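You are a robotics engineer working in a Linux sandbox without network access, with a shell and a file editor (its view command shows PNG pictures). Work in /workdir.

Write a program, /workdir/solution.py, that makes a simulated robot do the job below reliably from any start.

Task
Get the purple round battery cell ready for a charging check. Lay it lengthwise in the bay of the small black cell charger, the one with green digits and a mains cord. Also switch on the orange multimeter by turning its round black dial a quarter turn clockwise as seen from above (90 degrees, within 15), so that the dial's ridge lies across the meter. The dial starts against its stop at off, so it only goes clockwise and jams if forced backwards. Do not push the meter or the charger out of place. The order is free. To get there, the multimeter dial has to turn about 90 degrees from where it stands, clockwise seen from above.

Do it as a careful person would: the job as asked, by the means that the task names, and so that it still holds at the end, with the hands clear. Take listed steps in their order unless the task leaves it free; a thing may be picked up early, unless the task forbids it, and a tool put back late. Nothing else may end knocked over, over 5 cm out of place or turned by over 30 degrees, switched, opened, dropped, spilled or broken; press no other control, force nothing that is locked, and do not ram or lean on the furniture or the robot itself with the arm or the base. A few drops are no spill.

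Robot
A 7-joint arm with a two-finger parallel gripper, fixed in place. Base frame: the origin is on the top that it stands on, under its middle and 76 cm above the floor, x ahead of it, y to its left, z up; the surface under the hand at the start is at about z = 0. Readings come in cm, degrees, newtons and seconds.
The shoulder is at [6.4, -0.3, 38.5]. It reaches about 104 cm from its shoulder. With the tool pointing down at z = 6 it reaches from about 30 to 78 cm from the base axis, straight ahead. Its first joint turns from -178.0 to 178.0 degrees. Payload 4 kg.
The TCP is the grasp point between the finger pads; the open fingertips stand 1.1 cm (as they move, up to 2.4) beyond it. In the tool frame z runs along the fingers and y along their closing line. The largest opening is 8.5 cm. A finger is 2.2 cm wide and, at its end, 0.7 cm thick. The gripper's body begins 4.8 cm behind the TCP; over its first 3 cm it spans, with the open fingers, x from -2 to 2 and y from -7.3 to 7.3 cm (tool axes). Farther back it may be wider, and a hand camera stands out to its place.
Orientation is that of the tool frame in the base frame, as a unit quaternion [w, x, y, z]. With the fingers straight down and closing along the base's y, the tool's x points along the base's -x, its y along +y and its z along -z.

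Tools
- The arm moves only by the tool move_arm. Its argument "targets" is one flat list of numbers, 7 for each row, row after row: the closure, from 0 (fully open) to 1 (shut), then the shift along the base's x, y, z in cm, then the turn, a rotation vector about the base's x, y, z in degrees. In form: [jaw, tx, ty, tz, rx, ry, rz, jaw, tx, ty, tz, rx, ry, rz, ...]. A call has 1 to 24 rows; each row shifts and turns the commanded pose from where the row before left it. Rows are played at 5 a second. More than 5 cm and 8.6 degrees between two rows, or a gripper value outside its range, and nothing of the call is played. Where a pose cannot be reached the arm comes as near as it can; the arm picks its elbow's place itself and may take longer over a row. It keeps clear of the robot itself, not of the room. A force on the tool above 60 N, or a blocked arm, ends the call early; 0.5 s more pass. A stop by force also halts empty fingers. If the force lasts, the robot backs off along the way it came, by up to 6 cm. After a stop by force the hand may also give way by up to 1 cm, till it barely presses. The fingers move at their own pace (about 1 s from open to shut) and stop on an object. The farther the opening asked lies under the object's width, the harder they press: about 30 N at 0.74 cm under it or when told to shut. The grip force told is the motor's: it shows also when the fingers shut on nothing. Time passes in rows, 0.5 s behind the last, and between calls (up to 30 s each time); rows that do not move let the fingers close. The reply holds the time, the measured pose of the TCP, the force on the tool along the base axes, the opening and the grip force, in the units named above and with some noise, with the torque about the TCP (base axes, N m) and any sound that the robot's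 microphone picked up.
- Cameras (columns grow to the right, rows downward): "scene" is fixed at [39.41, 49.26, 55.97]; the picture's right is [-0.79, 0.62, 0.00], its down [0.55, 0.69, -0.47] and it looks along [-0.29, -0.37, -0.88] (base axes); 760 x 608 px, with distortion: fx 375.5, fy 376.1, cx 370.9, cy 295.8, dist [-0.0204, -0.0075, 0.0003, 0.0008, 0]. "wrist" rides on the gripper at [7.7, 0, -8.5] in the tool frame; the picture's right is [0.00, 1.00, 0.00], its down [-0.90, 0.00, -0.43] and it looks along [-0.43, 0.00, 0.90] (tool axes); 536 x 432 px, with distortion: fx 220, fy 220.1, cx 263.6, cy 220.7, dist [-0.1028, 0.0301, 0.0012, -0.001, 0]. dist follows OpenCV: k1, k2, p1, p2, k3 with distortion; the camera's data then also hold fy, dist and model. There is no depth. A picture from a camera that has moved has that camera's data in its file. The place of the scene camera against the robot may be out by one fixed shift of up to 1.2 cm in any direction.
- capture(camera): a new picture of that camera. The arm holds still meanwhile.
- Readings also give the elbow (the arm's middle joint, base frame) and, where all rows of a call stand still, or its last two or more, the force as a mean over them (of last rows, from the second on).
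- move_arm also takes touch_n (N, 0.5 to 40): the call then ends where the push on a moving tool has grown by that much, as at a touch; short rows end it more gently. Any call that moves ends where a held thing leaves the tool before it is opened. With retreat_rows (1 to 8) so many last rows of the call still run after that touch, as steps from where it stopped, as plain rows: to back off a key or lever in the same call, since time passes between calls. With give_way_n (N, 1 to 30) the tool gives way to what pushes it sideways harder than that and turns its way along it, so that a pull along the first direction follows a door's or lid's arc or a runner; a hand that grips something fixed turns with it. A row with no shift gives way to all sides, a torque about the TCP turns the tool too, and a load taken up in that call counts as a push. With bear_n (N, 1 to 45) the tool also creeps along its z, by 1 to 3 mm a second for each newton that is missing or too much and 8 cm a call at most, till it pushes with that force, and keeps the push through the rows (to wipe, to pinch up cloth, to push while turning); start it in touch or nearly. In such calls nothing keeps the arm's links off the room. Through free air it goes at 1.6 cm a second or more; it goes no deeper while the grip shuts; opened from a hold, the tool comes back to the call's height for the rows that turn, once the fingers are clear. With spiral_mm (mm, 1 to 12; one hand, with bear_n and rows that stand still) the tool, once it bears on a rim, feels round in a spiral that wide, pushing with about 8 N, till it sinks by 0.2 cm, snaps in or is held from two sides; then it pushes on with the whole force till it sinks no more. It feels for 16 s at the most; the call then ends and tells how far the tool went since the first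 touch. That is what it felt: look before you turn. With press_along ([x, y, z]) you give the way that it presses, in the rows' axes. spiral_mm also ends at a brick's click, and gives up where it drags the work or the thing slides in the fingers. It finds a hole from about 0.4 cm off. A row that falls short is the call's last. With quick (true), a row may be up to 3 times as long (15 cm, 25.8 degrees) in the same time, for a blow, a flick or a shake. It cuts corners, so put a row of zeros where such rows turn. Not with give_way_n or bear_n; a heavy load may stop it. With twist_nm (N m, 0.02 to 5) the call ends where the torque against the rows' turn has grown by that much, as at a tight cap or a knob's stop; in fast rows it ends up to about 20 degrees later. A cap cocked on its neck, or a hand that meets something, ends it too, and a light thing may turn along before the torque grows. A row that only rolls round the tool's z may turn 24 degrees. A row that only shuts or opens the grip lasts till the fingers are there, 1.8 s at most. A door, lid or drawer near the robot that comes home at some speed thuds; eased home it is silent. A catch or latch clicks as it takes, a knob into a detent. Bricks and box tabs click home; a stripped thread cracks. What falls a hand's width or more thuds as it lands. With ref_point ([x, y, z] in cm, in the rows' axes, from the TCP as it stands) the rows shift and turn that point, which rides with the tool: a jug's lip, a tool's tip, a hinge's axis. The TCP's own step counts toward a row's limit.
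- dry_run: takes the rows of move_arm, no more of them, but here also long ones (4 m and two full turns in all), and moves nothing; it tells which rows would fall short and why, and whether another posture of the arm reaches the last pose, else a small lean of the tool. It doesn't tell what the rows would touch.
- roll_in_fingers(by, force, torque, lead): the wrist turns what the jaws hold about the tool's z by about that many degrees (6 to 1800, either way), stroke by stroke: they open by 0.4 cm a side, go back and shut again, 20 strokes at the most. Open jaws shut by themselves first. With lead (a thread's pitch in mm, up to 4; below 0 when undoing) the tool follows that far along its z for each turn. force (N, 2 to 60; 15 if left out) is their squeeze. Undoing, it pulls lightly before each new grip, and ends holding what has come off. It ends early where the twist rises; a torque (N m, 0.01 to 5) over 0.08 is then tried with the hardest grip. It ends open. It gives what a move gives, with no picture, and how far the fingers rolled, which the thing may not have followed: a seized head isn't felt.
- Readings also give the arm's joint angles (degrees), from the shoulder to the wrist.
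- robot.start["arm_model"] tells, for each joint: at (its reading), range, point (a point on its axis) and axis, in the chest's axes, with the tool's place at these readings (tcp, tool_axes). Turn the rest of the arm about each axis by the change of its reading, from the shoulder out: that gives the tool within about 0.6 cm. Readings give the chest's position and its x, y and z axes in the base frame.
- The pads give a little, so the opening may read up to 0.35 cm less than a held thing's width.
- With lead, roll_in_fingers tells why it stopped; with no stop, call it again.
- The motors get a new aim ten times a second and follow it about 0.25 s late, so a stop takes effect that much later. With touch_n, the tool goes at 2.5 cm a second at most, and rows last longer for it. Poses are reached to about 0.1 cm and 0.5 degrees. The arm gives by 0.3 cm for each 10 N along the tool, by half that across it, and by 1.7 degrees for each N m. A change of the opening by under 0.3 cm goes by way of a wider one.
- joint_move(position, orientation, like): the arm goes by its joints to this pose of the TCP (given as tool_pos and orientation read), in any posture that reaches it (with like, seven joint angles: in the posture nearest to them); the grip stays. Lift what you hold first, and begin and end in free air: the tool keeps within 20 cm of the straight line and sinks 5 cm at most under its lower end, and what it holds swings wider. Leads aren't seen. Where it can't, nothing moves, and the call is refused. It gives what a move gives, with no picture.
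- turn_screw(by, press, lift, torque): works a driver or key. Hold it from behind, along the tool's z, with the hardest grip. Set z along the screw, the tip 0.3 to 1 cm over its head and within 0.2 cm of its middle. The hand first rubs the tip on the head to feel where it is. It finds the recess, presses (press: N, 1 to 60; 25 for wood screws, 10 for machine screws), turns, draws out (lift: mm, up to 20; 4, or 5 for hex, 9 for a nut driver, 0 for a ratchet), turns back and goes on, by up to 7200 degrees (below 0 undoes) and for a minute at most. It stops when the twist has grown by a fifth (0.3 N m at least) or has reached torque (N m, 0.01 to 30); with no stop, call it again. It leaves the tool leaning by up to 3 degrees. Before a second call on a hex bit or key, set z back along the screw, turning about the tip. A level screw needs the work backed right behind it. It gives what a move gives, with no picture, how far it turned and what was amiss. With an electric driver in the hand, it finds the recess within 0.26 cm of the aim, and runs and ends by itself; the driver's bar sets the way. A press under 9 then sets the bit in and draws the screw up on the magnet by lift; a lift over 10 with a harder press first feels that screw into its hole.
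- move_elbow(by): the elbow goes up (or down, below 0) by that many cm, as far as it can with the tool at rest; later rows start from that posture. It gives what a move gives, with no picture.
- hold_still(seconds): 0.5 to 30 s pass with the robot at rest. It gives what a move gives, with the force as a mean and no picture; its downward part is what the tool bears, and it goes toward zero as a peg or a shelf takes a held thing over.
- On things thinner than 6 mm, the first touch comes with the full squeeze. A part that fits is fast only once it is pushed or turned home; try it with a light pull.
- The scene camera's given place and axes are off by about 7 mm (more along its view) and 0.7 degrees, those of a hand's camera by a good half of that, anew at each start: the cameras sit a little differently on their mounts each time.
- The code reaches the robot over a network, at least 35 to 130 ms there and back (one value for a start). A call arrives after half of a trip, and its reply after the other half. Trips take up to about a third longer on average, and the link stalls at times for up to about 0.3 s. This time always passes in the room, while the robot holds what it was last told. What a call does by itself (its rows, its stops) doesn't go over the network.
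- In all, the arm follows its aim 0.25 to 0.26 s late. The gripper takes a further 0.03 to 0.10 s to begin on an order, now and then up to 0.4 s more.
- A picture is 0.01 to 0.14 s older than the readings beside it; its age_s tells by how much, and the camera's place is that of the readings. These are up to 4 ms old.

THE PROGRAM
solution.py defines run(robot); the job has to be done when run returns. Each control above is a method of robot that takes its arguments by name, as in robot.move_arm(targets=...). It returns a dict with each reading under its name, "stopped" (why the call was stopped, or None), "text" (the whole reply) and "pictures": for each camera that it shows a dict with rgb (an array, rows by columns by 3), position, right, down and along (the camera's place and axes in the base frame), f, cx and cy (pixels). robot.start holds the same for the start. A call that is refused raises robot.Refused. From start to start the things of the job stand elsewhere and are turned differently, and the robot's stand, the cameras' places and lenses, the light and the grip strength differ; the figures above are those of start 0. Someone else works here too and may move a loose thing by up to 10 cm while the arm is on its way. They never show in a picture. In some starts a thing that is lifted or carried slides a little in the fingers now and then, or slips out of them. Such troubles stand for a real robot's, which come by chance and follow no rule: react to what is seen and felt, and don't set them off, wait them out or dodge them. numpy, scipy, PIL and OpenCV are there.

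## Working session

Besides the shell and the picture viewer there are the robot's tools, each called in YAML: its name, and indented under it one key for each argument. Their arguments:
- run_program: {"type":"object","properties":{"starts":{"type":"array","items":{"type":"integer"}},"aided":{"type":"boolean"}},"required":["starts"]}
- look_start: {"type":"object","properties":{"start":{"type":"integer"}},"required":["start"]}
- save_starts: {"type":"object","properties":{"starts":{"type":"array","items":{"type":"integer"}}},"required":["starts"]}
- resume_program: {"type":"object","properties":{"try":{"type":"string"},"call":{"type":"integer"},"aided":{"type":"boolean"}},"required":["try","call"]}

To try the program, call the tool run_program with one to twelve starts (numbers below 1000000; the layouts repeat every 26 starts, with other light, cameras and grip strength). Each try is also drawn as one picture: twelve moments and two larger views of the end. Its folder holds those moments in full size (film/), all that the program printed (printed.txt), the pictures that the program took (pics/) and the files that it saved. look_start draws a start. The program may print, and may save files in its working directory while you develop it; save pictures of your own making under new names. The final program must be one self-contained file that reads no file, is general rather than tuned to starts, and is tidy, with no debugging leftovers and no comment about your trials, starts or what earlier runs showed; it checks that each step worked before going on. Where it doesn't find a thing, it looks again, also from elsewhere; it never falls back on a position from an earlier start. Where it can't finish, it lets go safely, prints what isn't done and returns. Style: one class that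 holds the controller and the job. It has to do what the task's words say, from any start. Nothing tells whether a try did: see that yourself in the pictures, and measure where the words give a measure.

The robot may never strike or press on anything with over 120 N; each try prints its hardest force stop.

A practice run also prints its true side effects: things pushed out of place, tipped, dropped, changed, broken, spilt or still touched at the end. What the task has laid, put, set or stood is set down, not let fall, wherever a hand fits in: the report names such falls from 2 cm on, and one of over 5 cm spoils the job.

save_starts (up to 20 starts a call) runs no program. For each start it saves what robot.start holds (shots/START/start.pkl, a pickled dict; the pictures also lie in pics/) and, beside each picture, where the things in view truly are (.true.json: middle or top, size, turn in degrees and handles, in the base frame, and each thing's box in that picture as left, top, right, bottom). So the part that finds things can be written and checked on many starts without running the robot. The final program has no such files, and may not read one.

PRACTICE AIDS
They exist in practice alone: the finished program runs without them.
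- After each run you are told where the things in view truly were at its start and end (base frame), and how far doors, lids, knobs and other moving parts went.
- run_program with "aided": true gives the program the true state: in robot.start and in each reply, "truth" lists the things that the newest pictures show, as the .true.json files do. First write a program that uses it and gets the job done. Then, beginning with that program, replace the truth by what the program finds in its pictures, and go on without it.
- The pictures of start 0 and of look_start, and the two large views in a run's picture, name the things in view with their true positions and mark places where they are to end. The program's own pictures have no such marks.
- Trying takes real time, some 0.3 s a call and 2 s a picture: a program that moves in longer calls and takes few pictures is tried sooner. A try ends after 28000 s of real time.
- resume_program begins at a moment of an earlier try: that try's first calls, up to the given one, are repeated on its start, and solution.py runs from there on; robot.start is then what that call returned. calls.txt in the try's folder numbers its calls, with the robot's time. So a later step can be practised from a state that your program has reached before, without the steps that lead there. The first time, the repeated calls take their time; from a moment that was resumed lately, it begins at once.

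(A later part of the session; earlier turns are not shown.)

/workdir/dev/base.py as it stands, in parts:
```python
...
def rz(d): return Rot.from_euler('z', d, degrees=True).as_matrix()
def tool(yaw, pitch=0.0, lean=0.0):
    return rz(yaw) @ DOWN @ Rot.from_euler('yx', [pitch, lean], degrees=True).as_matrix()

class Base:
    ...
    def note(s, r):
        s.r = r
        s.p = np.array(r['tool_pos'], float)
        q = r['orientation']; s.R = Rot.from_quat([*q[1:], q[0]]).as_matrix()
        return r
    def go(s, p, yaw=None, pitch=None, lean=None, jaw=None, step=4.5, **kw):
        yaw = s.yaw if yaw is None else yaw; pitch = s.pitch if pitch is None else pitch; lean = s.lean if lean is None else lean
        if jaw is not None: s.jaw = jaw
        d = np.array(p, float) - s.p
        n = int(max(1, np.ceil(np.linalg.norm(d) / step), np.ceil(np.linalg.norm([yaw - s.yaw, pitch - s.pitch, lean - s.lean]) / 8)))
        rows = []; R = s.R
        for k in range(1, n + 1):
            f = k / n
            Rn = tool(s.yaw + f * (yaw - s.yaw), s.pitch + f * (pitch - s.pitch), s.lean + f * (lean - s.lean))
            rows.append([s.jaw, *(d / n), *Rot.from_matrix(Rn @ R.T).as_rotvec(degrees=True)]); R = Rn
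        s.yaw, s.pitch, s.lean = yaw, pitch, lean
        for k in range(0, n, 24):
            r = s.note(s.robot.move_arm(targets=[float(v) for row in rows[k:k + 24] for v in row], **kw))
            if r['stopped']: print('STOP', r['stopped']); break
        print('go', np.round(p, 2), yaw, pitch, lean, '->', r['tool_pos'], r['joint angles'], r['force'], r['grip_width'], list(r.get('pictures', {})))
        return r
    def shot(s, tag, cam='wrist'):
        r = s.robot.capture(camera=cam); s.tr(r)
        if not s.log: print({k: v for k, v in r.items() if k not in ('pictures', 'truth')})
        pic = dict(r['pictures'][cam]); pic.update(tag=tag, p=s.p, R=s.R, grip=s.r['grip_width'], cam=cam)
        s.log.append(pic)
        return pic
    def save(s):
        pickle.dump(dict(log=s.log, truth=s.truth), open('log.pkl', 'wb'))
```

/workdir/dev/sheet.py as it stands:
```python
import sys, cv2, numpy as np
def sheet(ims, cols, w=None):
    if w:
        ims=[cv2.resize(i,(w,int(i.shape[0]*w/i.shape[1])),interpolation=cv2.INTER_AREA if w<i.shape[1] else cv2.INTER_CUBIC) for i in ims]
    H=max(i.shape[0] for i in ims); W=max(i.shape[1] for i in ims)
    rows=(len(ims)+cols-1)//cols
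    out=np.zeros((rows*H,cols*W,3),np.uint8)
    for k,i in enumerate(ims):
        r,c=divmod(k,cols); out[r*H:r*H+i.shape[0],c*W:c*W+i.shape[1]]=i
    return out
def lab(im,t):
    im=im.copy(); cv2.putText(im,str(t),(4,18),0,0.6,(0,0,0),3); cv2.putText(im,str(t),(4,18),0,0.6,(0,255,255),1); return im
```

```bash
cd /workdir; ls runs/004_start1 runs/004_start1/*/; head -30 runs/004_start1/printed.txt; cat runs/004_start1/calls.txt | cut -c1-200 | head -12; cd dev; cat > showlog.py <<'E'
import sys,pickle
from sheet import *
L=pickle.load(open(sys.argv[1]+'/log.pkl','rb'))['log']
idx=eval(sys.argv[2]) if len(sys.argv)>2 else range(len(L))
cols=int(sys.argv[3]) if len(sys.argv)>3 else 3
w=int(sys.argv[4]) if len(sys.argv)>4 else 536
cv2.imwrite('s1.png',sheet([lab(L[i]['rgb'][:,:,::-1].copy(),f"{i} {L[i]['tag']}") for i in idx],cols,w=w))
print([(i,l['tag']) for i,l in enumerate(L)])
E
python3 showlog.py ../runs/004_start1 "[3,4,5,6,11,12,13,15,17]"
```

```text
runs/004_start1:
calls.txt
film
film.png
log.pkl
pics
printed.txt
solution.py

runs/004_start1/film/:
00_0s.png
01_7s.png
02_7s.png
03_12s.png
04_18s.png
05_18s.png
06_23s.png
07_23s.png
08_26s.png
09_27s.png
10_27s.png
11_32s.png

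runs/004_start1/pics/:
000_scene.json
000_scene.png
000_wrist.json
000_wrist.png
003_wrist.json
003_wrist.png
006_wrist.json
006_wrist.png
008_wrist.json
008_wrist.png
010_wrist.json
010_wrist.png
012_wrist.json
012_wrist.png
015_wrist.json
015_wrist.png
017_wrist.json
017_wrist.png
019_wrist.json
019_wrist.png
022_wrist.json
022_wrist.png
024_wrist.json
024_wrist.png
026_wrist.json
026_wrist.png
029_wrist.json
029_wrist.png
031_wrist.json
031_wrist.png
033_wrist.json
033_wrist.png
034_scene.json
034_scene.png
036_wrist.json
036_wrist.png
037_scene.json
037_scene.png
039_wrist.json
039_wrist.png
042_wrist.json
042_wrist.png
<class 'list'>
go [38.38 34.27 33.  ] 0.0 0.0 0.0 -> [38.39, 34.22, 32.97] [40.6, 26.1, -8.8, 87.5, 4.2, 66.7, 129.9] [-0.5, -1.0, 0.2] 8.54 []
go [45. 16. 30.] -90 0.0 0.0 -> [44.87, 16.23, 29.93] [32.9, 21.6, 14.4, 101.0, -6.4, 58.1, 73.7] [-0.4, 1.1, -0.2] 8.54 []
{'stopped': None, 'text': 'taken', 'taken': ''}
time_s: 3.7
tool_pos: [44.87, 16.23, 29.93]
orientation: [-0.001, 0.708, 0.706, 0.001]
force: [-0.4, 1.1, -0.2]
wrist_torque: [-0.02, 0.01, 0.0]
grip_width: 8.54
finger_force: 0.1
joint angles: [32.9, 21.6, 14.4, 101.0, -6.4, 58.1, 73.7]
elbow: [19.29, 7.83, 77.56]
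joints allow a turn about the tool's z of: [310.0, -170.0]
chest position: [-0.01, 0.0, 38.49]
chest axes: [[1.0, 0.0, 0.0], [0.0, 1.0, 0.0], [0.0, 0.0, 1.0]]
go [45. 16. 30.] -180 0.0 0.0 -> [45.13, 15.74, 30.13] [46.6, 23.6, 34.8, 101.1, -15.5, 60.2, -6.2] [0.0, 0.5, -0.7] 8.54 []
go [48. 16. 20.] -180 0.0 0.0 -> [48.1, 15.95, 19.91] [41.3, 36.0, 30.8, 103.1, -23.7, 47.7, 1.1] [-0.2, -0.5, 0.3] 8.54 []
go [49.9 11.  10. ] -180 0.0 0.0 -> [49.84, 11.19, 9.93] [28.8, 46.3, 22.3, 106.2, -30.4, 33.3, 13.3] [0.0, 0.6, 0.1] 8.54 []
go [49.9 11.   6. ] -180 -20 0.0 -> [49.72, 10.98, 6.12] [24.7, 60.8, 23.8, 83.8, -26.8, 61.6, 9.2] [-0.8, -0.1, -0.3] 8.54 []
go [52.9 11.   7. ] -180 0 0.0 -> [52.99, 10.95, 7.16] [27.2, 51.9, 22.3, 100.1, -31.9, 34.3, 13.9] [-0.1, 0.5, 0.1] 2.56 []
go [52.9 14.   6.5] -270 0 0.0 -> [52.89, 13.87, 6.34] [42.8, 59.3, 43.5, 99.2, -55.7, 45.6, -61.2] [-0.8, -0.8, 0.7] 8.51 []
go [44.9 21.1 10. ] -233.0 0 0.0 -> [44.7, 21.21, 9.93] [52.9, 49.1, 36.9, 108.6, -46.4, 38.5, -40.2] [0.4, 0.2, 0.4] 8.51 []
go [44.9 21.1  4. ] -233.0 0 0.0 -> [45.17, 21.05, 3.88] [48.6, 56.0, 31.1, 107.8, -53.6, 32.3, -33.9] [0.8, -0.6, 0.0] 8.51 []
go [44.9 21.1 20. ] -270 0 0.0 -> [44.8, 21.31, 20.12] [64.2, 42.6, 55.9, 105.5, -42.6, 55.7, -79.8] [-0.2, 0.4, 0.0] 8.51 []
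go [29.5 33.1 30. ] -270 0 0.0 -> [29.57, 33.03, 30.16] [100.2, 31.5, 68.4, 104.7, -31.9, 66.2, -110.8] [0.2, -0.3, 0.1] 2.09 []
go [29.  48.1 20. ] -270 0 0.0 -> [29.21, 48.03, 20.01] [93.9, 52.1, 56.2, 86.3, -46.0, 66.7, -118.8] [-2.4, 0.0, 0.5] 2.09 []
go [29.  53.1 12. ] -270 0 0.0 -> [28.93, 52.99, 12.26] [92.2, 62.3, 51.7, 78.3, -50.1, 63.3, -123.5] [-3.9, -1.6, 2.2] 2.09 []
go [29.  56.1  8. ] -270 0 0.0 -> [28.74, 56.13, 7.95] [90.3, 68.6, 50.1, 71.2, -53.3, 63.6, -126.0] [-0.7, -0.4, 0.5] 2.09 []
go [29.  53.1  5. ] -270 0 0.0 -> [28.81, 53.55, 4.96] [90.4, 69.1, 48.1, 77.5, -55.1, 57.7, -120.8] [-6.2, 2.9, 0.6] 2.09 []
1 0.8 s move_arm
2 3.7 s move_arm
3 3.8 s capture
4 6.8 s move_arm
5 6.8 s capture
6 8.0 s move_arm
7 8.0 s capture
8 9.3 s move_arm
9 9.4 s capture
10 10.6 s move_arm
11 10.6 s capture
12 11.9 s move_arm
[(0, 'hi90'), (1, 'hi180'), (2, 'mid180'), (3, 'dial10'), (4, 'dialp'), (5, 'dial7'), (6, 'dial270'), (7, 'cell10'), (8, 'cell4'), (9, 'mid270'), (10, 'ch30'), (11, 'ch20'), (12, 'ch12'), (13, 'ch8'), (14, 'sc'), (15, 'ch5'), (16, 'sc'), (17, 'ch6side'), (18, 'ch18 45')]
```

View /workdir/dev/s1.png

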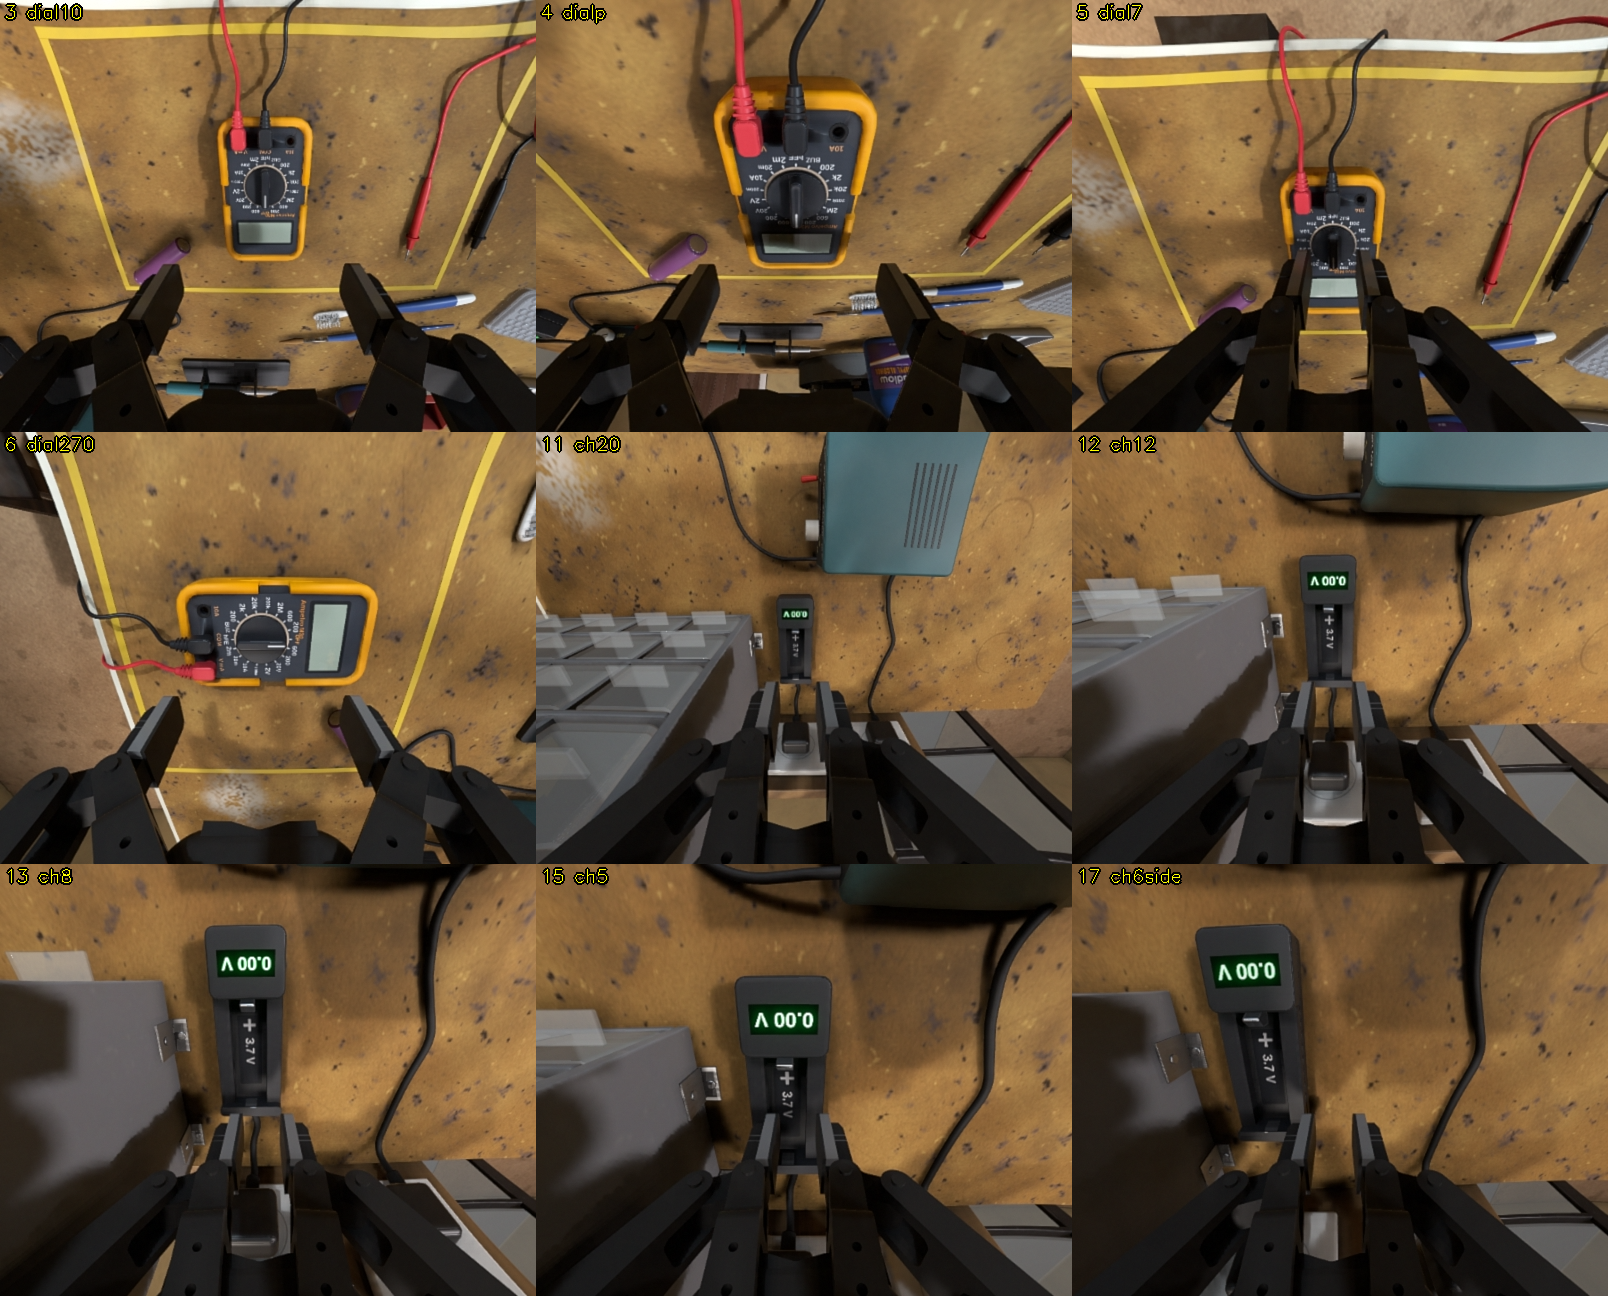

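```bash
cd /workdir/dev; python3 -c "
from sheet import *
import pickle
L=pickle.load(open('../runs/004_start1/log.pkl','rb'))['log']
a=L[16]['rgb'][250:450,190:390,::-1]
b=L[15]['rgb'][100:320,140:360,::-1]
c=L[17]['rgb'][55:295,70:310,::-1]
d=L[18]['rgb'][120:300,60:240,::-1]
g=lambda x:(255*(x/255.)**0.6).astype(np.uint8)
cv2.imwrite('s1.png',sheet([g(a),g(b),g(c),g(L[18]['rgb'][:,:,::-1])],2,w=760))
"
```

```text
(no output)
```

View /workdir/dev/s1.png

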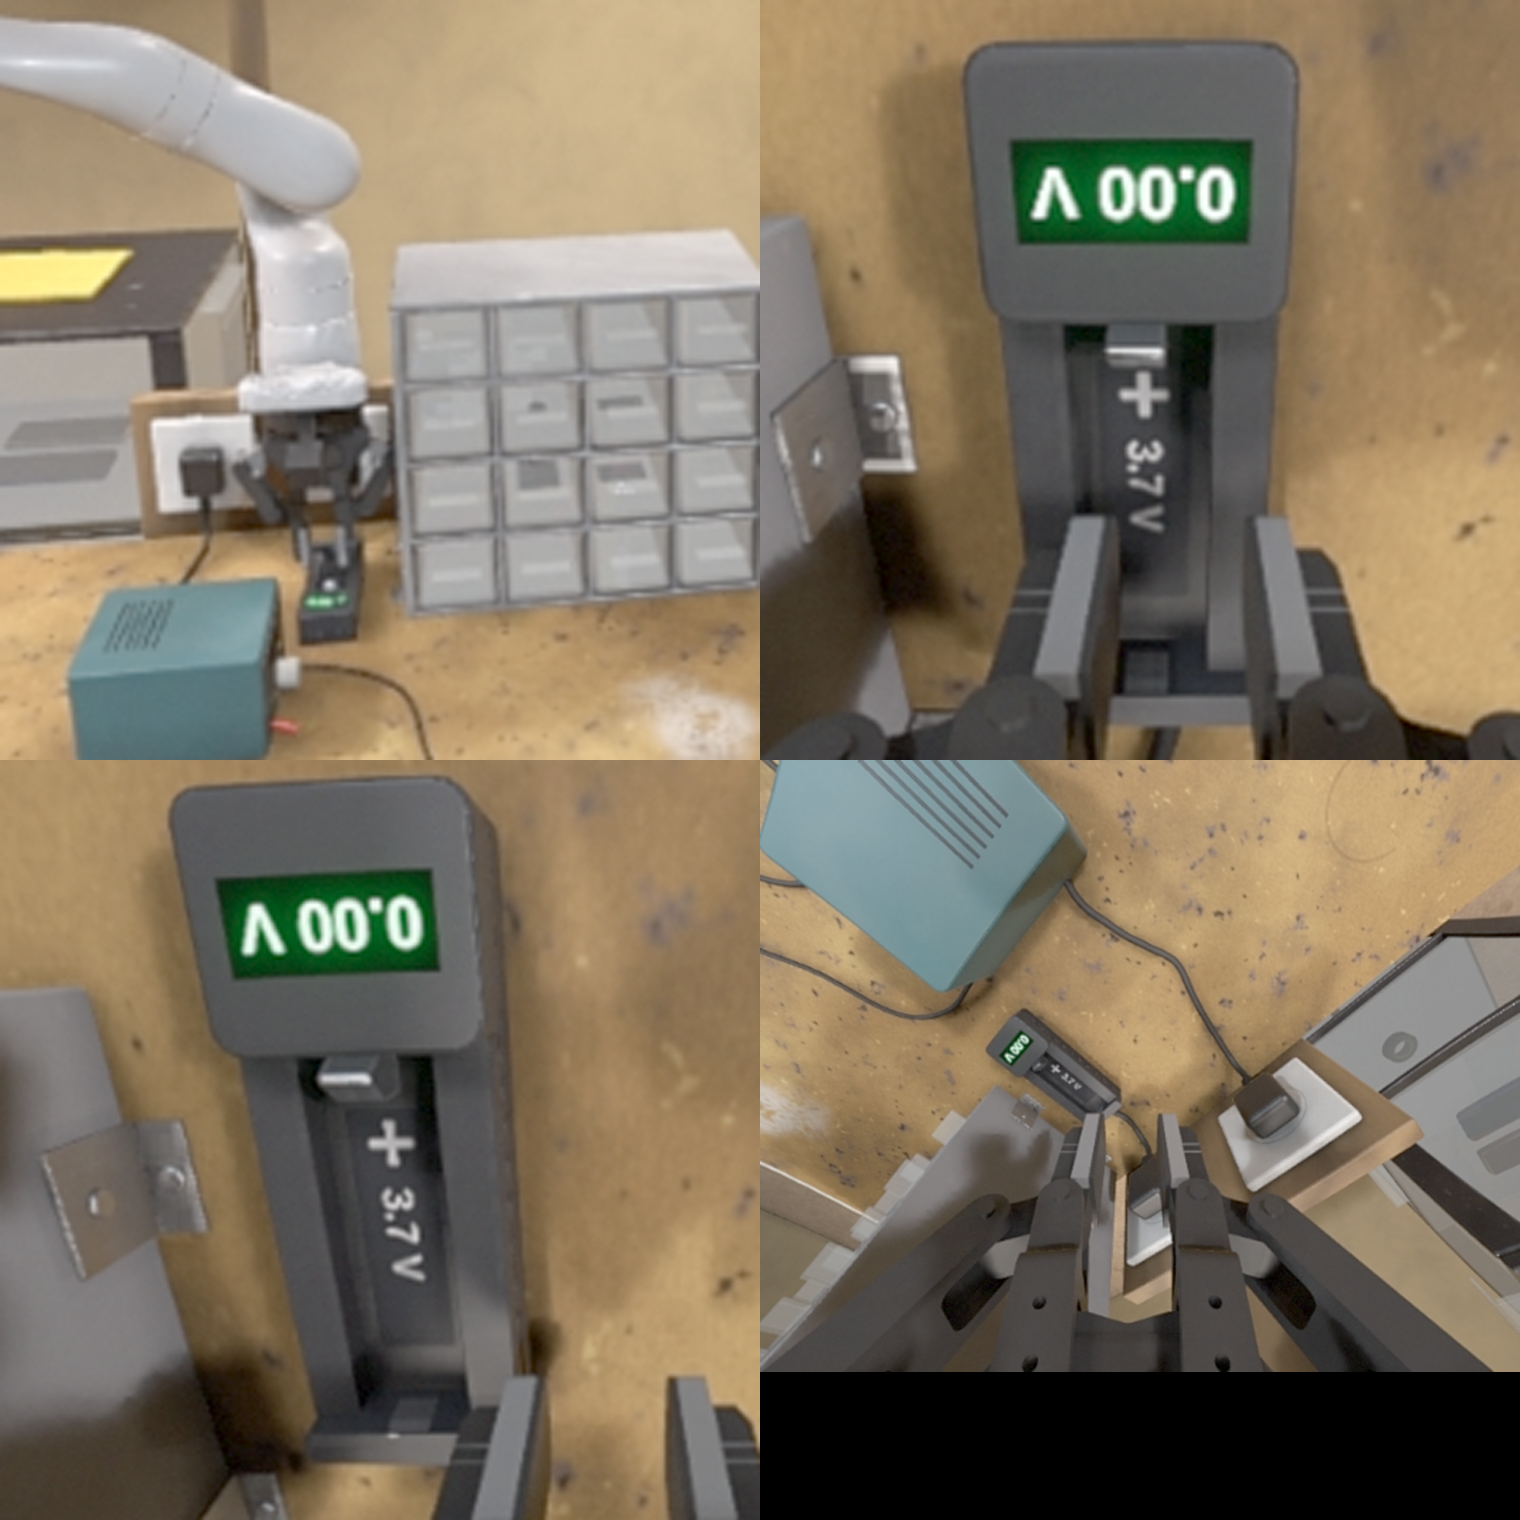

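View /workdir/runs/004_start1/film.png

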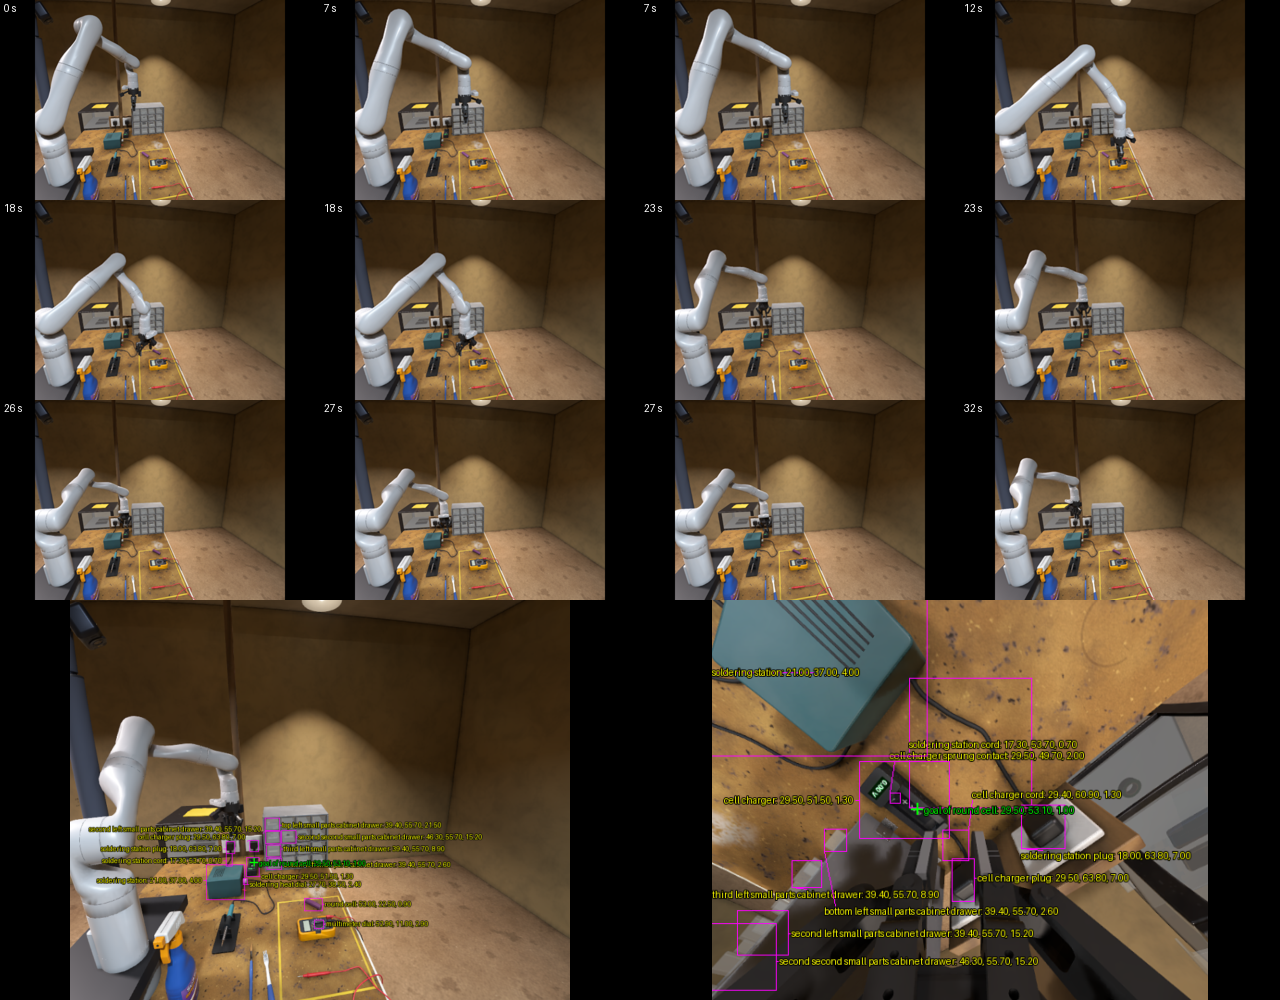

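```bash
cd /workdir/dev; cat > vis.py <<'E'
import numpy as np, cv2
from scipy.spatial.transform import Rotation as Rot
from scipy.optimize import least_squares

class View:
    def __init__(s, pic, mount=None):
        s.rgb = np.ascontiguousarray(pic['rgb'])
        A = np.array([pic['right'], pic['down'], pic['along']], float).T
        s.R0 = Rot.from_matrix(A).as_matrix(); s.p0 = np.array(pic['position'], float)
        s.K = np.array([[pic['f'], 0, pic['cx']], [0, pic.get('fy', pic['f']), pic['cy']], [0, 0, 1]], float)
        s.dist = np.array(pic.get('dist', np.zeros(5)), float)
        s.set(np.zeros(6) if mount is None else mount)
    def set(s, m):
        s.p = s.p0 + s.R0 @ m[:3]; s.R = s.R0 @ Rot.from_rotvec(m[3:6], degrees=True).as_matrix()
        s.k = 1 + m[6] if len(m) > 6 else 1
    def project(s, P):
        c = (np.asarray(P, float) - s.p) @ s.R
        z = np.maximum(c[..., 2], 1e-3); x, y = c[..., 0] / z, c[..., 1] / z
        r2 = np.minimum(x * x + y * y, 9); k1, k2, p1, p2, k3 = s.dist
        g = 1 + r2 * (k1 + r2 * (k2 + r2 * k3))
        u = x * g + 2 * p1 * x * y + p2 * (r2 + 2 * x * x); v = y * g + p1 * (r2 + 2 * y * y) + 2 * p2 * x * y
        return np.stack([s.k * s.K[0, 0] * u + s.K[0, 2], s.k * s.K[1, 1] * v + s.K[1, 2]], -1)
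    def norm(s, uv):
        n = cv2.undistortPointsIter(np.asarray(uv, float).reshape(-1, 1, 2), s.K, s.dist, None, None, (3, 30, 1e-9)).reshape(-1, 2)
        return np.c_[n, np.ones(len(n))]
    def rays(s, uv):
        n = s.norm(uv); n[:, :2] /= s.k
        return n @ s.R.T
    def on_plane(s, uv, z):
        d = s.rays(uv); return s.p + d * ((z - s.p[2]) / d[:, 2])[:, None]
    def ortho(s, c, half, z, res, img=None, yaw=0):
        nx, ny = int(round(half[0] / res)), int(round(half[1] / res))
        X, Y = np.meshgrid(np.arange(-nx, nx + 1) * res, -np.arange(-ny, ny + 1) * res)
        a = np.radians(yaw)
        P = np.stack([c[0] + X * np.cos(a) - Y * np.sin(a), c[1] + X * np.sin(a) + Y * np.cos(a), np.full_like(X, z)], -1)
        uv = s.project(P).astype(np.float32)
        return cv2.remap(s.rgb if img is None else img, uv[..., 0], uv[..., 1], cv2.INTER_CUBIC), P, uv

def texture(v):
    g = np.log(cv2.cvtColor(v.rgb, cv2.COLOR_RGB2GRAY).astype(np.float32) + 8)
    return g

def matches(a, b, res=0.1):
    c = (a.p[:2] + b.p[:2]) / 2
    out = []
    ims = []
    for v in (a, b):
        im, P, uv = v.ortho(c, (20, 20), 0, res, texture(v))
        h, w = v.rgb.shape[:2]
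        ok = (uv[..., 0] > 3) & (uv[..., 0] < w - 4) & (uv[..., 1] > 3) & (uv[..., 1] < 0.58 * h)
        im = cv2.GaussianBlur(im, (0, 0), 1.2) - cv2.GaussianBlur(im, (0, 0), 5)
        ims.append((im, ok))
    H, S = 14, 14
    ok = cv2.erode((ims[0][1] & ims[1][1]).astype(np.uint8), np.ones((2 * H + 1,) * 2), borderValue=0)
    ok[:H + S] = ok[-H - S:] = 0; ok[:, :H + S] = ok[:, -H - S:] = 0
    pts = cv2.goodFeaturesToTrack(ims[0][0], 150, 0.01, 12, mask=ok, blockSize=11)
    if pts is None: return None
    pa, pb = [], []
    for x, y in pts.reshape(-1, 2).astype(int):
        m = cv2.matchTemplate(ims[1][0][y - H - S:y + H + S + 1, x - H - S:x + H + S + 1], ims[0][0][y - H:y + H + 1, x - H:x + H + 1], cv2.TM_CCOEFF_NORMED)
        _, sc, _, (i, j) = cv2.minMaxLoc(m)
        if sc < 0.8 or not (0 < i < 2 * S and 0 < j < 2 * S): continue
        dx = 0.5 * (m[j, i - 1] - m[j, i + 1]) / (m[j, i - 1] - 2 * sc + m[j, i + 1]); dy = 0.5 * (m[j - 1, i] - m[j + 1, i]) / (m[j - 1, i] - 2 * sc + m[j + 1, i])
        pa.append(P[y, x]); pb.append(P[y, x] + [(i + dx - S) * res, -(j + dy - S) * res, 0])
    if len(pa) < 5: return None
    return a.project(np.array(pa)), b.project(np.array(pb))

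def calibrate(views, m0=None, free_f=False, free_z=True, verbose=True, pairs=None):
    m = np.zeros(8) if m0 is None else m0
    for it in range(2):
        for v in views: v.set(m)
        M = []
        for i, j in pairs or [(i, j) for i in range(len(views)) for j in range(i)]:
            r = matches(views[i], views[j])
            if r is not None: M.append((views[i], views[j], *r))
        def res(m):
            for v in views: v.set(m)
            e = [(a.on_plane(ua, m[7]) - b.on_plane(ub, m[7]))[:, :2].ravel() for a, b, ua, ub in M]
            return np.r_[np.concatenate(e) / 0.03, m[:3] / 0.4, m[3:6] / 0.5, m[6] / (0.02 if free_f else 1e-6), m[7] / (0.3 if free_z else 1e-5)]
        for fs in (5, 1):
            r = least_squares(res, m, loss='cauchy', f_scale=fs, x_scale=[1,1,1,1,1,1,.01,1]); m = r.x
        e = res(m)[:-8] * 0.03
        if verbose: print(len(M), len(e) // 2, np.round(m, 3), 'med', np.median(np.abs(e)).round(4))
    return m

def triang(obs):
    A = np.zeros((3, 3)); b = np.zeros(3)
    for v, uv in obs:
        d = v.rays([uv])[0]; d /= np.linalg.norm(d); Q = np.eye(3) - np.outer(d, d); A += Q; b += Q @ v.p
    return np.linalg.solve(A, b)
E
python3 -c "
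from vis import *
import pickle,time
L=pickle.load(open('../runs/004_start1/log.pkl','rb'))['log']
V=[View(l) for l in L]
t=time.time()
calibrate([V[i] for i in (0,1,2,9)]); print(time.time()-t)
calibrate([V[i] for i in (2,3,4,5,6,7,8,9)])
calibrate([V[i] for i in (2,3,4,5,6,7,8,9)],free_f=True)
calibrate([V[i] for i in (2,3,4,5,6,7,8,9)],free_z=False)
calibrate([V[i] for i in (10,11,12,13,15,17,18)])
"
```

```text
6 533 [ 0.29  -2.968  6.588  0.055 -0.535  1.097 -0.    -6.685] med 0.0199
5 169 [ 0.23  -0.289  0.124  0.029  0.243 -0.239 -0.     0.35 ] med 0.0946
1.1073696613311768
23 590 [ 0.138 -0.165  0.47  -0.036 -0.036  0.184 -0.     0.045] med 0.0283
22 591 [ 0.133 -0.17   0.476 -0.037 -0.035  0.193 -0.     0.044] med 0.0301
23 590 [ 0.134 -0.181  0.502 -0.07  -0.027  0.19  -0.002  0.042] med 0.0289
22 590 [ 0.134 -0.185  0.508 -0.074 -0.036  0.211 -0.003  0.039] med 0.0291
23 590 [ 0.14  -0.191  0.506 -0.052 -0.041  0.19  -0.     0.   ] med 0.0282
21 589 [ 0.137 -0.193  0.511 -0.051 -0.04   0.198 -0.     0.   ] med 0.0281
17 268 [ 0.16  -0.409  0.906 -0.222 -0.123  0.149 -0.    -0.401] med 0.0426
18 271 [ 0.17  -0.371  0.842 -0.192 -0.15   0.157 -0.    -0.335] med 0.0444
```

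```bash
cd /workdir/dev; cat > orth.py <<'E'
from vis import *
from sheet import *
def grid(im,c,half,res,step=1):
    im=im.copy()
    h,w=im.shape[:2]
    for x in np.arange(np.ceil((c[0]-half[0])/step)*step,c[0]+half[0],step):
        u=int(round((x-c[0])/res+(w-1)/2)); im[:8,u]=(0,255,255); im[::6,u]=(0,200,200); cv2.putText(im,f'{x:g}',(u+1,h-4),0,0.35,(0,255,255),1)
    for y in np.arange(np.ceil((c[1]-half[1])/step)*step,c[1]+half[1],step):
        v=int(round(-(y-c[1])/res+(h-1)/2)); im[v,::6]=(0,200,200); cv2.putText(im,f'{y:g}',(1,v-1),0,0.35,(0,255,255),1)
    return im
gam=lambda x:(255*(x/255.)**0.6).astype(np.uint8)
E
python3 -c "
from orth import *
import pickle,time
L=pickle.load(open('../runs/004_start1/log.pkl','rb'))['log']
m=np.array([0.137,-0.193,0.511,-0.051,-0.04,0.198])
V=[View(l,m) for l in L]
ims=[]
c=(29.5,51.5);half=(3.5,7);res=0.02
for i,z in ((13,2.6),(15,2.6),(17,2.6),(17,1.9)):
    ims.append(lab(grid(gam(V[i].ortho(c,half,z,res)[0][:,:,::-1]),c,half,res),f'{i} z{z}'))
a=sheet(ims,4)
ims=[]
c=(52,11);half=(7,4);res=0.02
for i,z in ((3,2.6),(4,3.6),(6,2.6),(6,3.6)):
    ims.append(lab(grid(gam(V[i].ortho(c,half,z,res)[0][:,:,::-1]),c,half,res),f'{i} z{z}'))
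cv2.imwrite('s1.png',sheet([a,sheet(ims,2)],1)[:1510])
"
```

```text
(no output)
```

View /workdir/dev/s1.png

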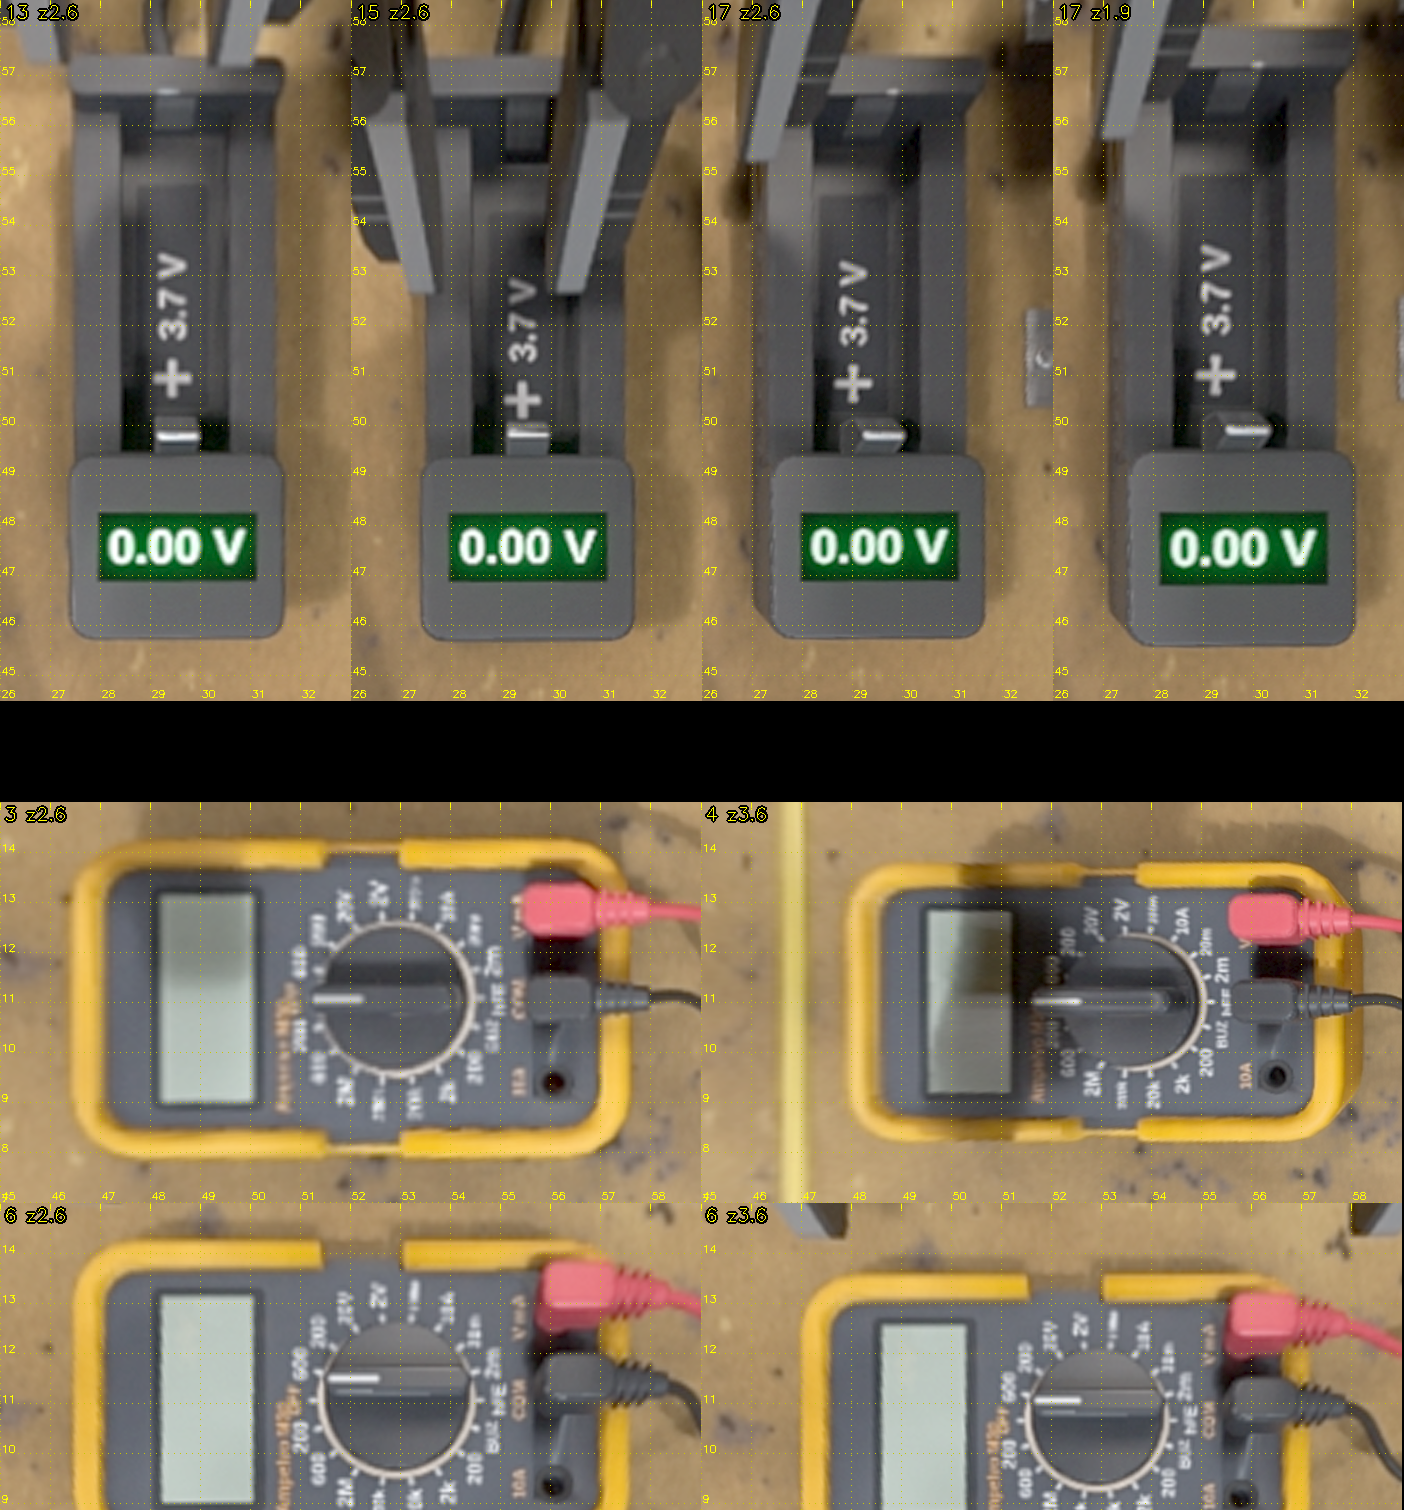

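```bash
cd /workdir; python3 - <<'E'
t=open('dev/base.py').read()
t=t.replace("step=4.5, **kw):","step=4.5, settle=3, **kw):")
t=t.replace("        s.yaw, s.pitch, s.lean = yaw, pitch, lean\n","        s.yaw, s.pitch, s.lean = yaw, pitch, lean\n        rows += [[s.jaw, 0, 0, 0, 0, 0, 0]] * settle; n = len(rows)\n")
t=t.replace("r['joint angles'], r['force'], r['grip_width'], list(r.get('pictures', {})))","np.round(Rot.from_matrix(s.R @ tool(yaw, pitch, lean).T).as_rotvec(degrees=True), 1), np.round(r['joint angles']).astype(int), 'F', r['force'], 'T', r['wrist_torque'], r['grip_width'], r['finger_force'], r.get('sound', ''))")
t=t.replace("        if not s.log: print({k: v for k, v in r.items() if k not in ('pictures', 'truth')})\n","")
open('dev/base.py','w').write(t)
E
cat dev/base.py > solution.py; cat >> solution.py <<'E'

def run(robot):
    b = Base(robot)
    T = b.truth
    dial = np.array(T['multimeter dial']['centre']); bay = np.array(T['cell charger bay']['top'])
    b.go([b.p[0], b.p[1], 33])
    b.go([45, dial[1] + 5, 30], -90); b.shot('hi90')
    r = robot.joint_move(position=[48, dial[1] + 5, 25], orientation=[0, 1, 0, 0], like=[18, 30, 0, 95, 0, 55, -18]); b.note(r); b.yaw = -180; print(r['text'])
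    b.go([48, dial[1] + 5, 20], -180, settle=0)
    for k in range(3): print(b.note(robot.hold_still(seconds=0.5))['tool_pos'])
    b.shot('mid180')
    b.go([48, dial[1] + 5, 14], -270); b.shot('mid270')
    b.go([56, dial[1] + 5, 14], -90); b.shot('mid90')
    b.go([dial[0] - 5, dial[1], 10], -180); b.shot('dial10')
    # finger length
    for jaw in (1, 0.8, 0.6):
        b.go([44, dial[1] - 8, 4], -180, jaw=jaw, settle=6)
        b.go([44, dial[1] - 8, 1], step=0.1, touch_n=3); print(b.r['text'] if jaw == 1 else '')
    b.go([44, dial[1] - 8, 9])
    b.go([dial[0], dial[1], 9], jaw=0.7)
    b.go([dial[0], dial[1], 4.5], jaw=0.7, step=0.15, touch_n=2)
    z = b.p[2]
    b.go([dial[0], dial[1], z + 0.2])
    b.go(b.p, jaw=1, settle=5); b.shot('grip')
    c = b.p.copy()
    for k in range(1, 7):
        b.go(c, -180 - 15 * k)
    b.go(c, jaw=0.75, settle=4)
    b.go(c + [0, 0, 6]); b.shot('turned')
    print(T['multimeter dial'], T.get('multimeter'))
    b.go([dial[0] - 5, dial[1], 10], -180, jaw=0); b.shot('dial10')
    cell = np.array(T['round cell']['centre']); cy = T['round cell']['yaw']
    for yaw in ((cy + 360) % 180 - 360 + 30 * 0, (cy + 180) % 180 - 180):
        u = rz(yaw) @ [-1, 0, 0]
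        b.go(cell + [0, 0, 10], yaw); b.shot('cell10')
        b.go(cell + [0, 0, 4] + 3 * u, yaw); b.shot('cell end')
        b.go(cell + [0, 0, 10], yaw)
    b.go(cell + [0, 0, 4], jaw=0.6); b.shot('cell4')
    b.go(cell + [0, 0, 2.0], jaw=0.6, step=0.5)
    b.go(b.p, jaw=1, settle=5); b.shot('cellgrip')
    b.go(cell + [0, 0, 12]); b.shot('cellheld')
    print(T['round cell'])
    b.go([35, 25, 20], -270)
    b.go([27, bay[1] - 8, 16], -270, lean=-10); b.shot('carry')
    print(b.R)
    b.save()
E
```

```text
(no output)
```

run_program:
  starts: [3]
  aided: true

```text
start 3: the program ran to its end; ended at 113 s after 63 calls; force stops 0; side effects: meter was pushed out of place; picture: runs/005_start3/film.png
truly, at the start (base frame, cm): round cell middle [43.7, 17.4, 0.9], turned 92.0 degrees; cell charger bay top [29.5, 53.1, 1.0], turned 90.0 degrees; multimeter dial middle [52.9, 11.0, 2.9], turned to -0.0 degrees (shut 0.0, open 180.0); alcohol spray trigger middle [19.0, -8.1, 18.0], turned to -0.0 degrees (shut 0.0, open 20.0); test probe middle [49.0, -10.0, 0.5], turned 180.0 degrees; test probe middle [49.0, -3.0, 0.5], turned -180.0 degrees; toothbrush middle [38.0, -4.0, 0.8], turned 98.0 degrees; alcohol spray middle [19.0, -5.0, 11.2], turned 90.0 degrees; flux brush middle [33.5, -2.0, 0.5], turned 94.0 degrees; tissue scrap middle [45.7, -23.1, 0.2], its own corners [[46.7, -26.4, 0.1], [47.1, -21.7, 0.5], [44.0, -20.7, 0.1], [43.7, -24.3, 0.2]], 100% lying open; bright round cell middle [40.9, -28.6, 2.5], turned 70.0 degrees; folded bubble wrap middle [35.7, -23.6, 0.8], turned 73.0 degrees; test lead plug middle [56.7, 11.0, 2.6], turned 90.0 degrees; card reader case lid middle [40.8, -27.5, 1.5], turned 117.0 degrees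; enamel wire middle [41.9, -29.2, 2.2]; multimeter middle [52.0, 11.0, 1.3], turned 90.0 degrees
truly, at the end (base frame, cm): cell charger bay top [29.5, 53.1, 1.0], turned 90.0 degrees; multimeter dial middle [52.9, 11.0, 2.9], turned to 44.3 degrees (shut 0.0, open 180.0); cell charger sprung contact middle [29.5, 49.8, 2.0], slid to -0.0 (shut 0.0, open 0.4); soldering heat dial middle [27.7, 38.5, 2.4], turned to -100.0 degrees (shut -100.0, open 100.0); soldering station middle [21.0, 37.0, 4.0], turned 90.0 degrees; second left small parts cabinet drawer middle [39.4, 55.7, 15.2], slid to 0.0 (shut 0.0, open 12.5); cell charger middle [29.5, 51.5, 1.3], turned 0.0 degrees; third left small parts cabinet drawer middle [39.4, 55.7, 8.9], slid to 0.0 (shut 0.0, open 12.5); soldering station switch middle [28.0, 33.6, 1.5], turned to -22.0 degrees (shut -22.0, open 22.0); cell charger plug middle [29.5, 63.8, 7.0], turned 0.0 degrees; soldering station cord middle [17.3, 53.7, 0.7]; bottom left small parts cabinet drawer middle [39.4, 55.7, 2.6], slid to 0.0 (shut 0.0, open 12.5); cell charger cord middle [29.4, 60.9, 1.3]; soldering station plug middle [18.0, 63.8, 7.0], turned 0.0 degrees; soldering iron cord middle [33.4, 30.5, 0.5]; third second small parts cabinet drawer middle [46.3, 55.7, 8.9], slid to 0.0 (shut 0.0, open 12.5)
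truly, parts that move: multimeter dial turns from 0 (shut) to 180 (open) degrees: -0 at the start, -0 to 44.4 on the way, 44.3 at the end; alcohol spray trigger turns from 0 (shut) to 20 (open) degrees: -0 at the start, -0 to -0 on the way, -0 at the end; soldering station switch turns from -22 (shut) to 22 (open) degrees: -22 at the start, -22 to -22 on the way, -22 at the end; soldering heat dial turns from -100 (shut) to 100 (open) degrees: -100 at the start, -100 to -100 on the way, -100 at the end; second third small parts cabinet drawer slides from 0 (shut) to 125 (open) mm: 0 at the start, 0 to 0 on the way, 0 at the end; cell charger sprung contact slides from 0 (shut) to 4 (open) mm: -0 at the start, -0 to -0 on the way, -0 at the end; top left small parts cabinet drawer slides from 0 (shut) to 125 (open) mm: 0 at the start, 0 to 0 on the way, 0 at the end; second left small parts cabinet drawer slides from 0 (shut) to 125 (open) mm: 0 at the start, 0 to 0 on the way, 0 at the end
axis': [0.0, 0.0, -1.0], 'pivot': [52.9, 11.0, 2.7], 'now': 44.3, 'shut_open': [0.0, 180.0]} {'name': 'multimeter', 'centre': [52.3, 11.7, 1.3], 'size': [6.4, 11.2, 2.6], 'yaw': 45.0, 'tilt': 0, 'foot_top_z': [0.0, 2.6]}
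go [47.9 11.  10. ] -180 0.0 0.0 -> [47.93, 11.08, 10.07] [-0.3  0.1 -0.5] [ 15  44   1 109   0  27 -15] F [0.5, 0.1, -1.3] T [-0.02, 0.01, -0.01] 8.49 0.0 
go [43.7 17.4 10.9] -268.0 0.0 0.0 -> [43.82, 17.24, 10.85] [ 0.3 -0.4  0.3] [ 40  43  23 114 -33  30 -81] F [0.4, 0.2, 1.0] T [0.01, -0.04, 0.0] 8.49 0.0 
go [43.8 14.4  4.9] -268.0 0.0 0.0 -> [43.87, 14.4, 4.84] [-0.1  0.2  0.1] [ 32  50  16 115 -37  20 -74] F [0.4, -0.5, -0.6] T [0.02, -0.01, 0.01] 8.49 0.0 
go [43.7 17.4 10.9] -268.0 0.0 0.0 -> [43.75, 17.37, 10.92] [-0.2 -0.2 -0.4] [ 42  43  24 114 -33  30 -82] F [0.0, 0.7, -1.6] T [-0.01, -0.02, -0.02] 8.49 0.0 
go [43.7 17.4 10.9] -88.0 0.0 0.0 -> [43.65, 17.36, 11.07] [-0.2 -0.   0.2] [ 10  43 -21 112  30  30  40] F [1.2, 0.1, 0.3] T [-0.01, 0.0, -0.02] 8.49 0.0 
go [43.6 20.4  4.9] -88.0 0.0 0.0 -> [43.48, 20.41, 4.93] [-0.2 -0.   0.2] [ 18  52 -15 110  32  23  34] F [0.1, 0.4, 0.6] T [-0.03, -0.01, 0.03] 8.49 0.0 
go [43.7 17.4 10.9] -88.0 0.0 0.0 -> [43.68, 17.28, 10.96] [ 0.4  0.1 -0.2] [ 10  44 -21 112  30  29  40] F [0.2, 0.0, 0.2] T [-0.04, 0.0, -0.01] 8.49 0.0 
go [43.7 17.4  4.9] -88.0 0.0 0.0 -> [43.63, 17.54, 4.75] [-0.2 -0.2  0.3] [ 15  51 -14 112  34  20  36] F [0.0, 0.1, 0.4] T [0.02, -0.01, 0.0] 3.43 0.1 
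go [43.7 17.4  2.9] -88.0 0.0 0.0 -> [43.91, 17.36, 2.89] [-0.2  0.2 -0.4] [ 15  54 -13 112  34  19  36] F [0.1, -0.5, 0.4] T [0.01, 0.0, 0.0] 3.43 0.1 
go [43.91 17.36  2.89] -88.0 0.0 0.0 -> [43.92, 17.35, 2.9] [0.4 0.1 0.3] [ 15  54 -13 112  35  18  36] F [0.5, -0.5, 0.3] T [0.04, 0.0, -0.03] 0.0 20.0 
go [43.7 17.4 12.9] -88.0 0.0 0.0 -> [43.62, 17.43, 12.85] [-0.2 -0.3  0.3] [  9  41 -22 112  29  32  40] F [0.4, 0.0, -0.3] T [-0.01, -0.01, -0.03] 0.0 20.2 
{'name': 'round cell', 'centre': [46.5, 26.9, 0.9], 'size': [6.6, 1.7, 1.7], 'yaw': 92.0, 'tilt': 0, 'foot_top_z': [0.0, 1.8]}
go [35 25 20] -270 0.0 0.0 -> [35.11, 25.09, 20.02] [-0.2 -0.2 -0.2] [  62   29   29  116  -21   40 -110] F [0.6, 0.4, 0.1] T [-0.01, -0.05, 0.0] 0.0 19.6 
go [27.  45.1 16. ] -270 0.0 -10 -> [27.1, 45.1, 16.03] [0.2 0.1 0.1] [  72   46   22   90  -29   56 -127] F [0.0, -0.5, 0.4] T [-0.02, -0.02, -0.01] 0.0 20.2 
[[ 0.00116062 -0.98462809 -0.17466019]
 [-0.999995   -0.00165645  0.00269311]
 [-0.00294103  0.17465619 -0.98462509]]
```

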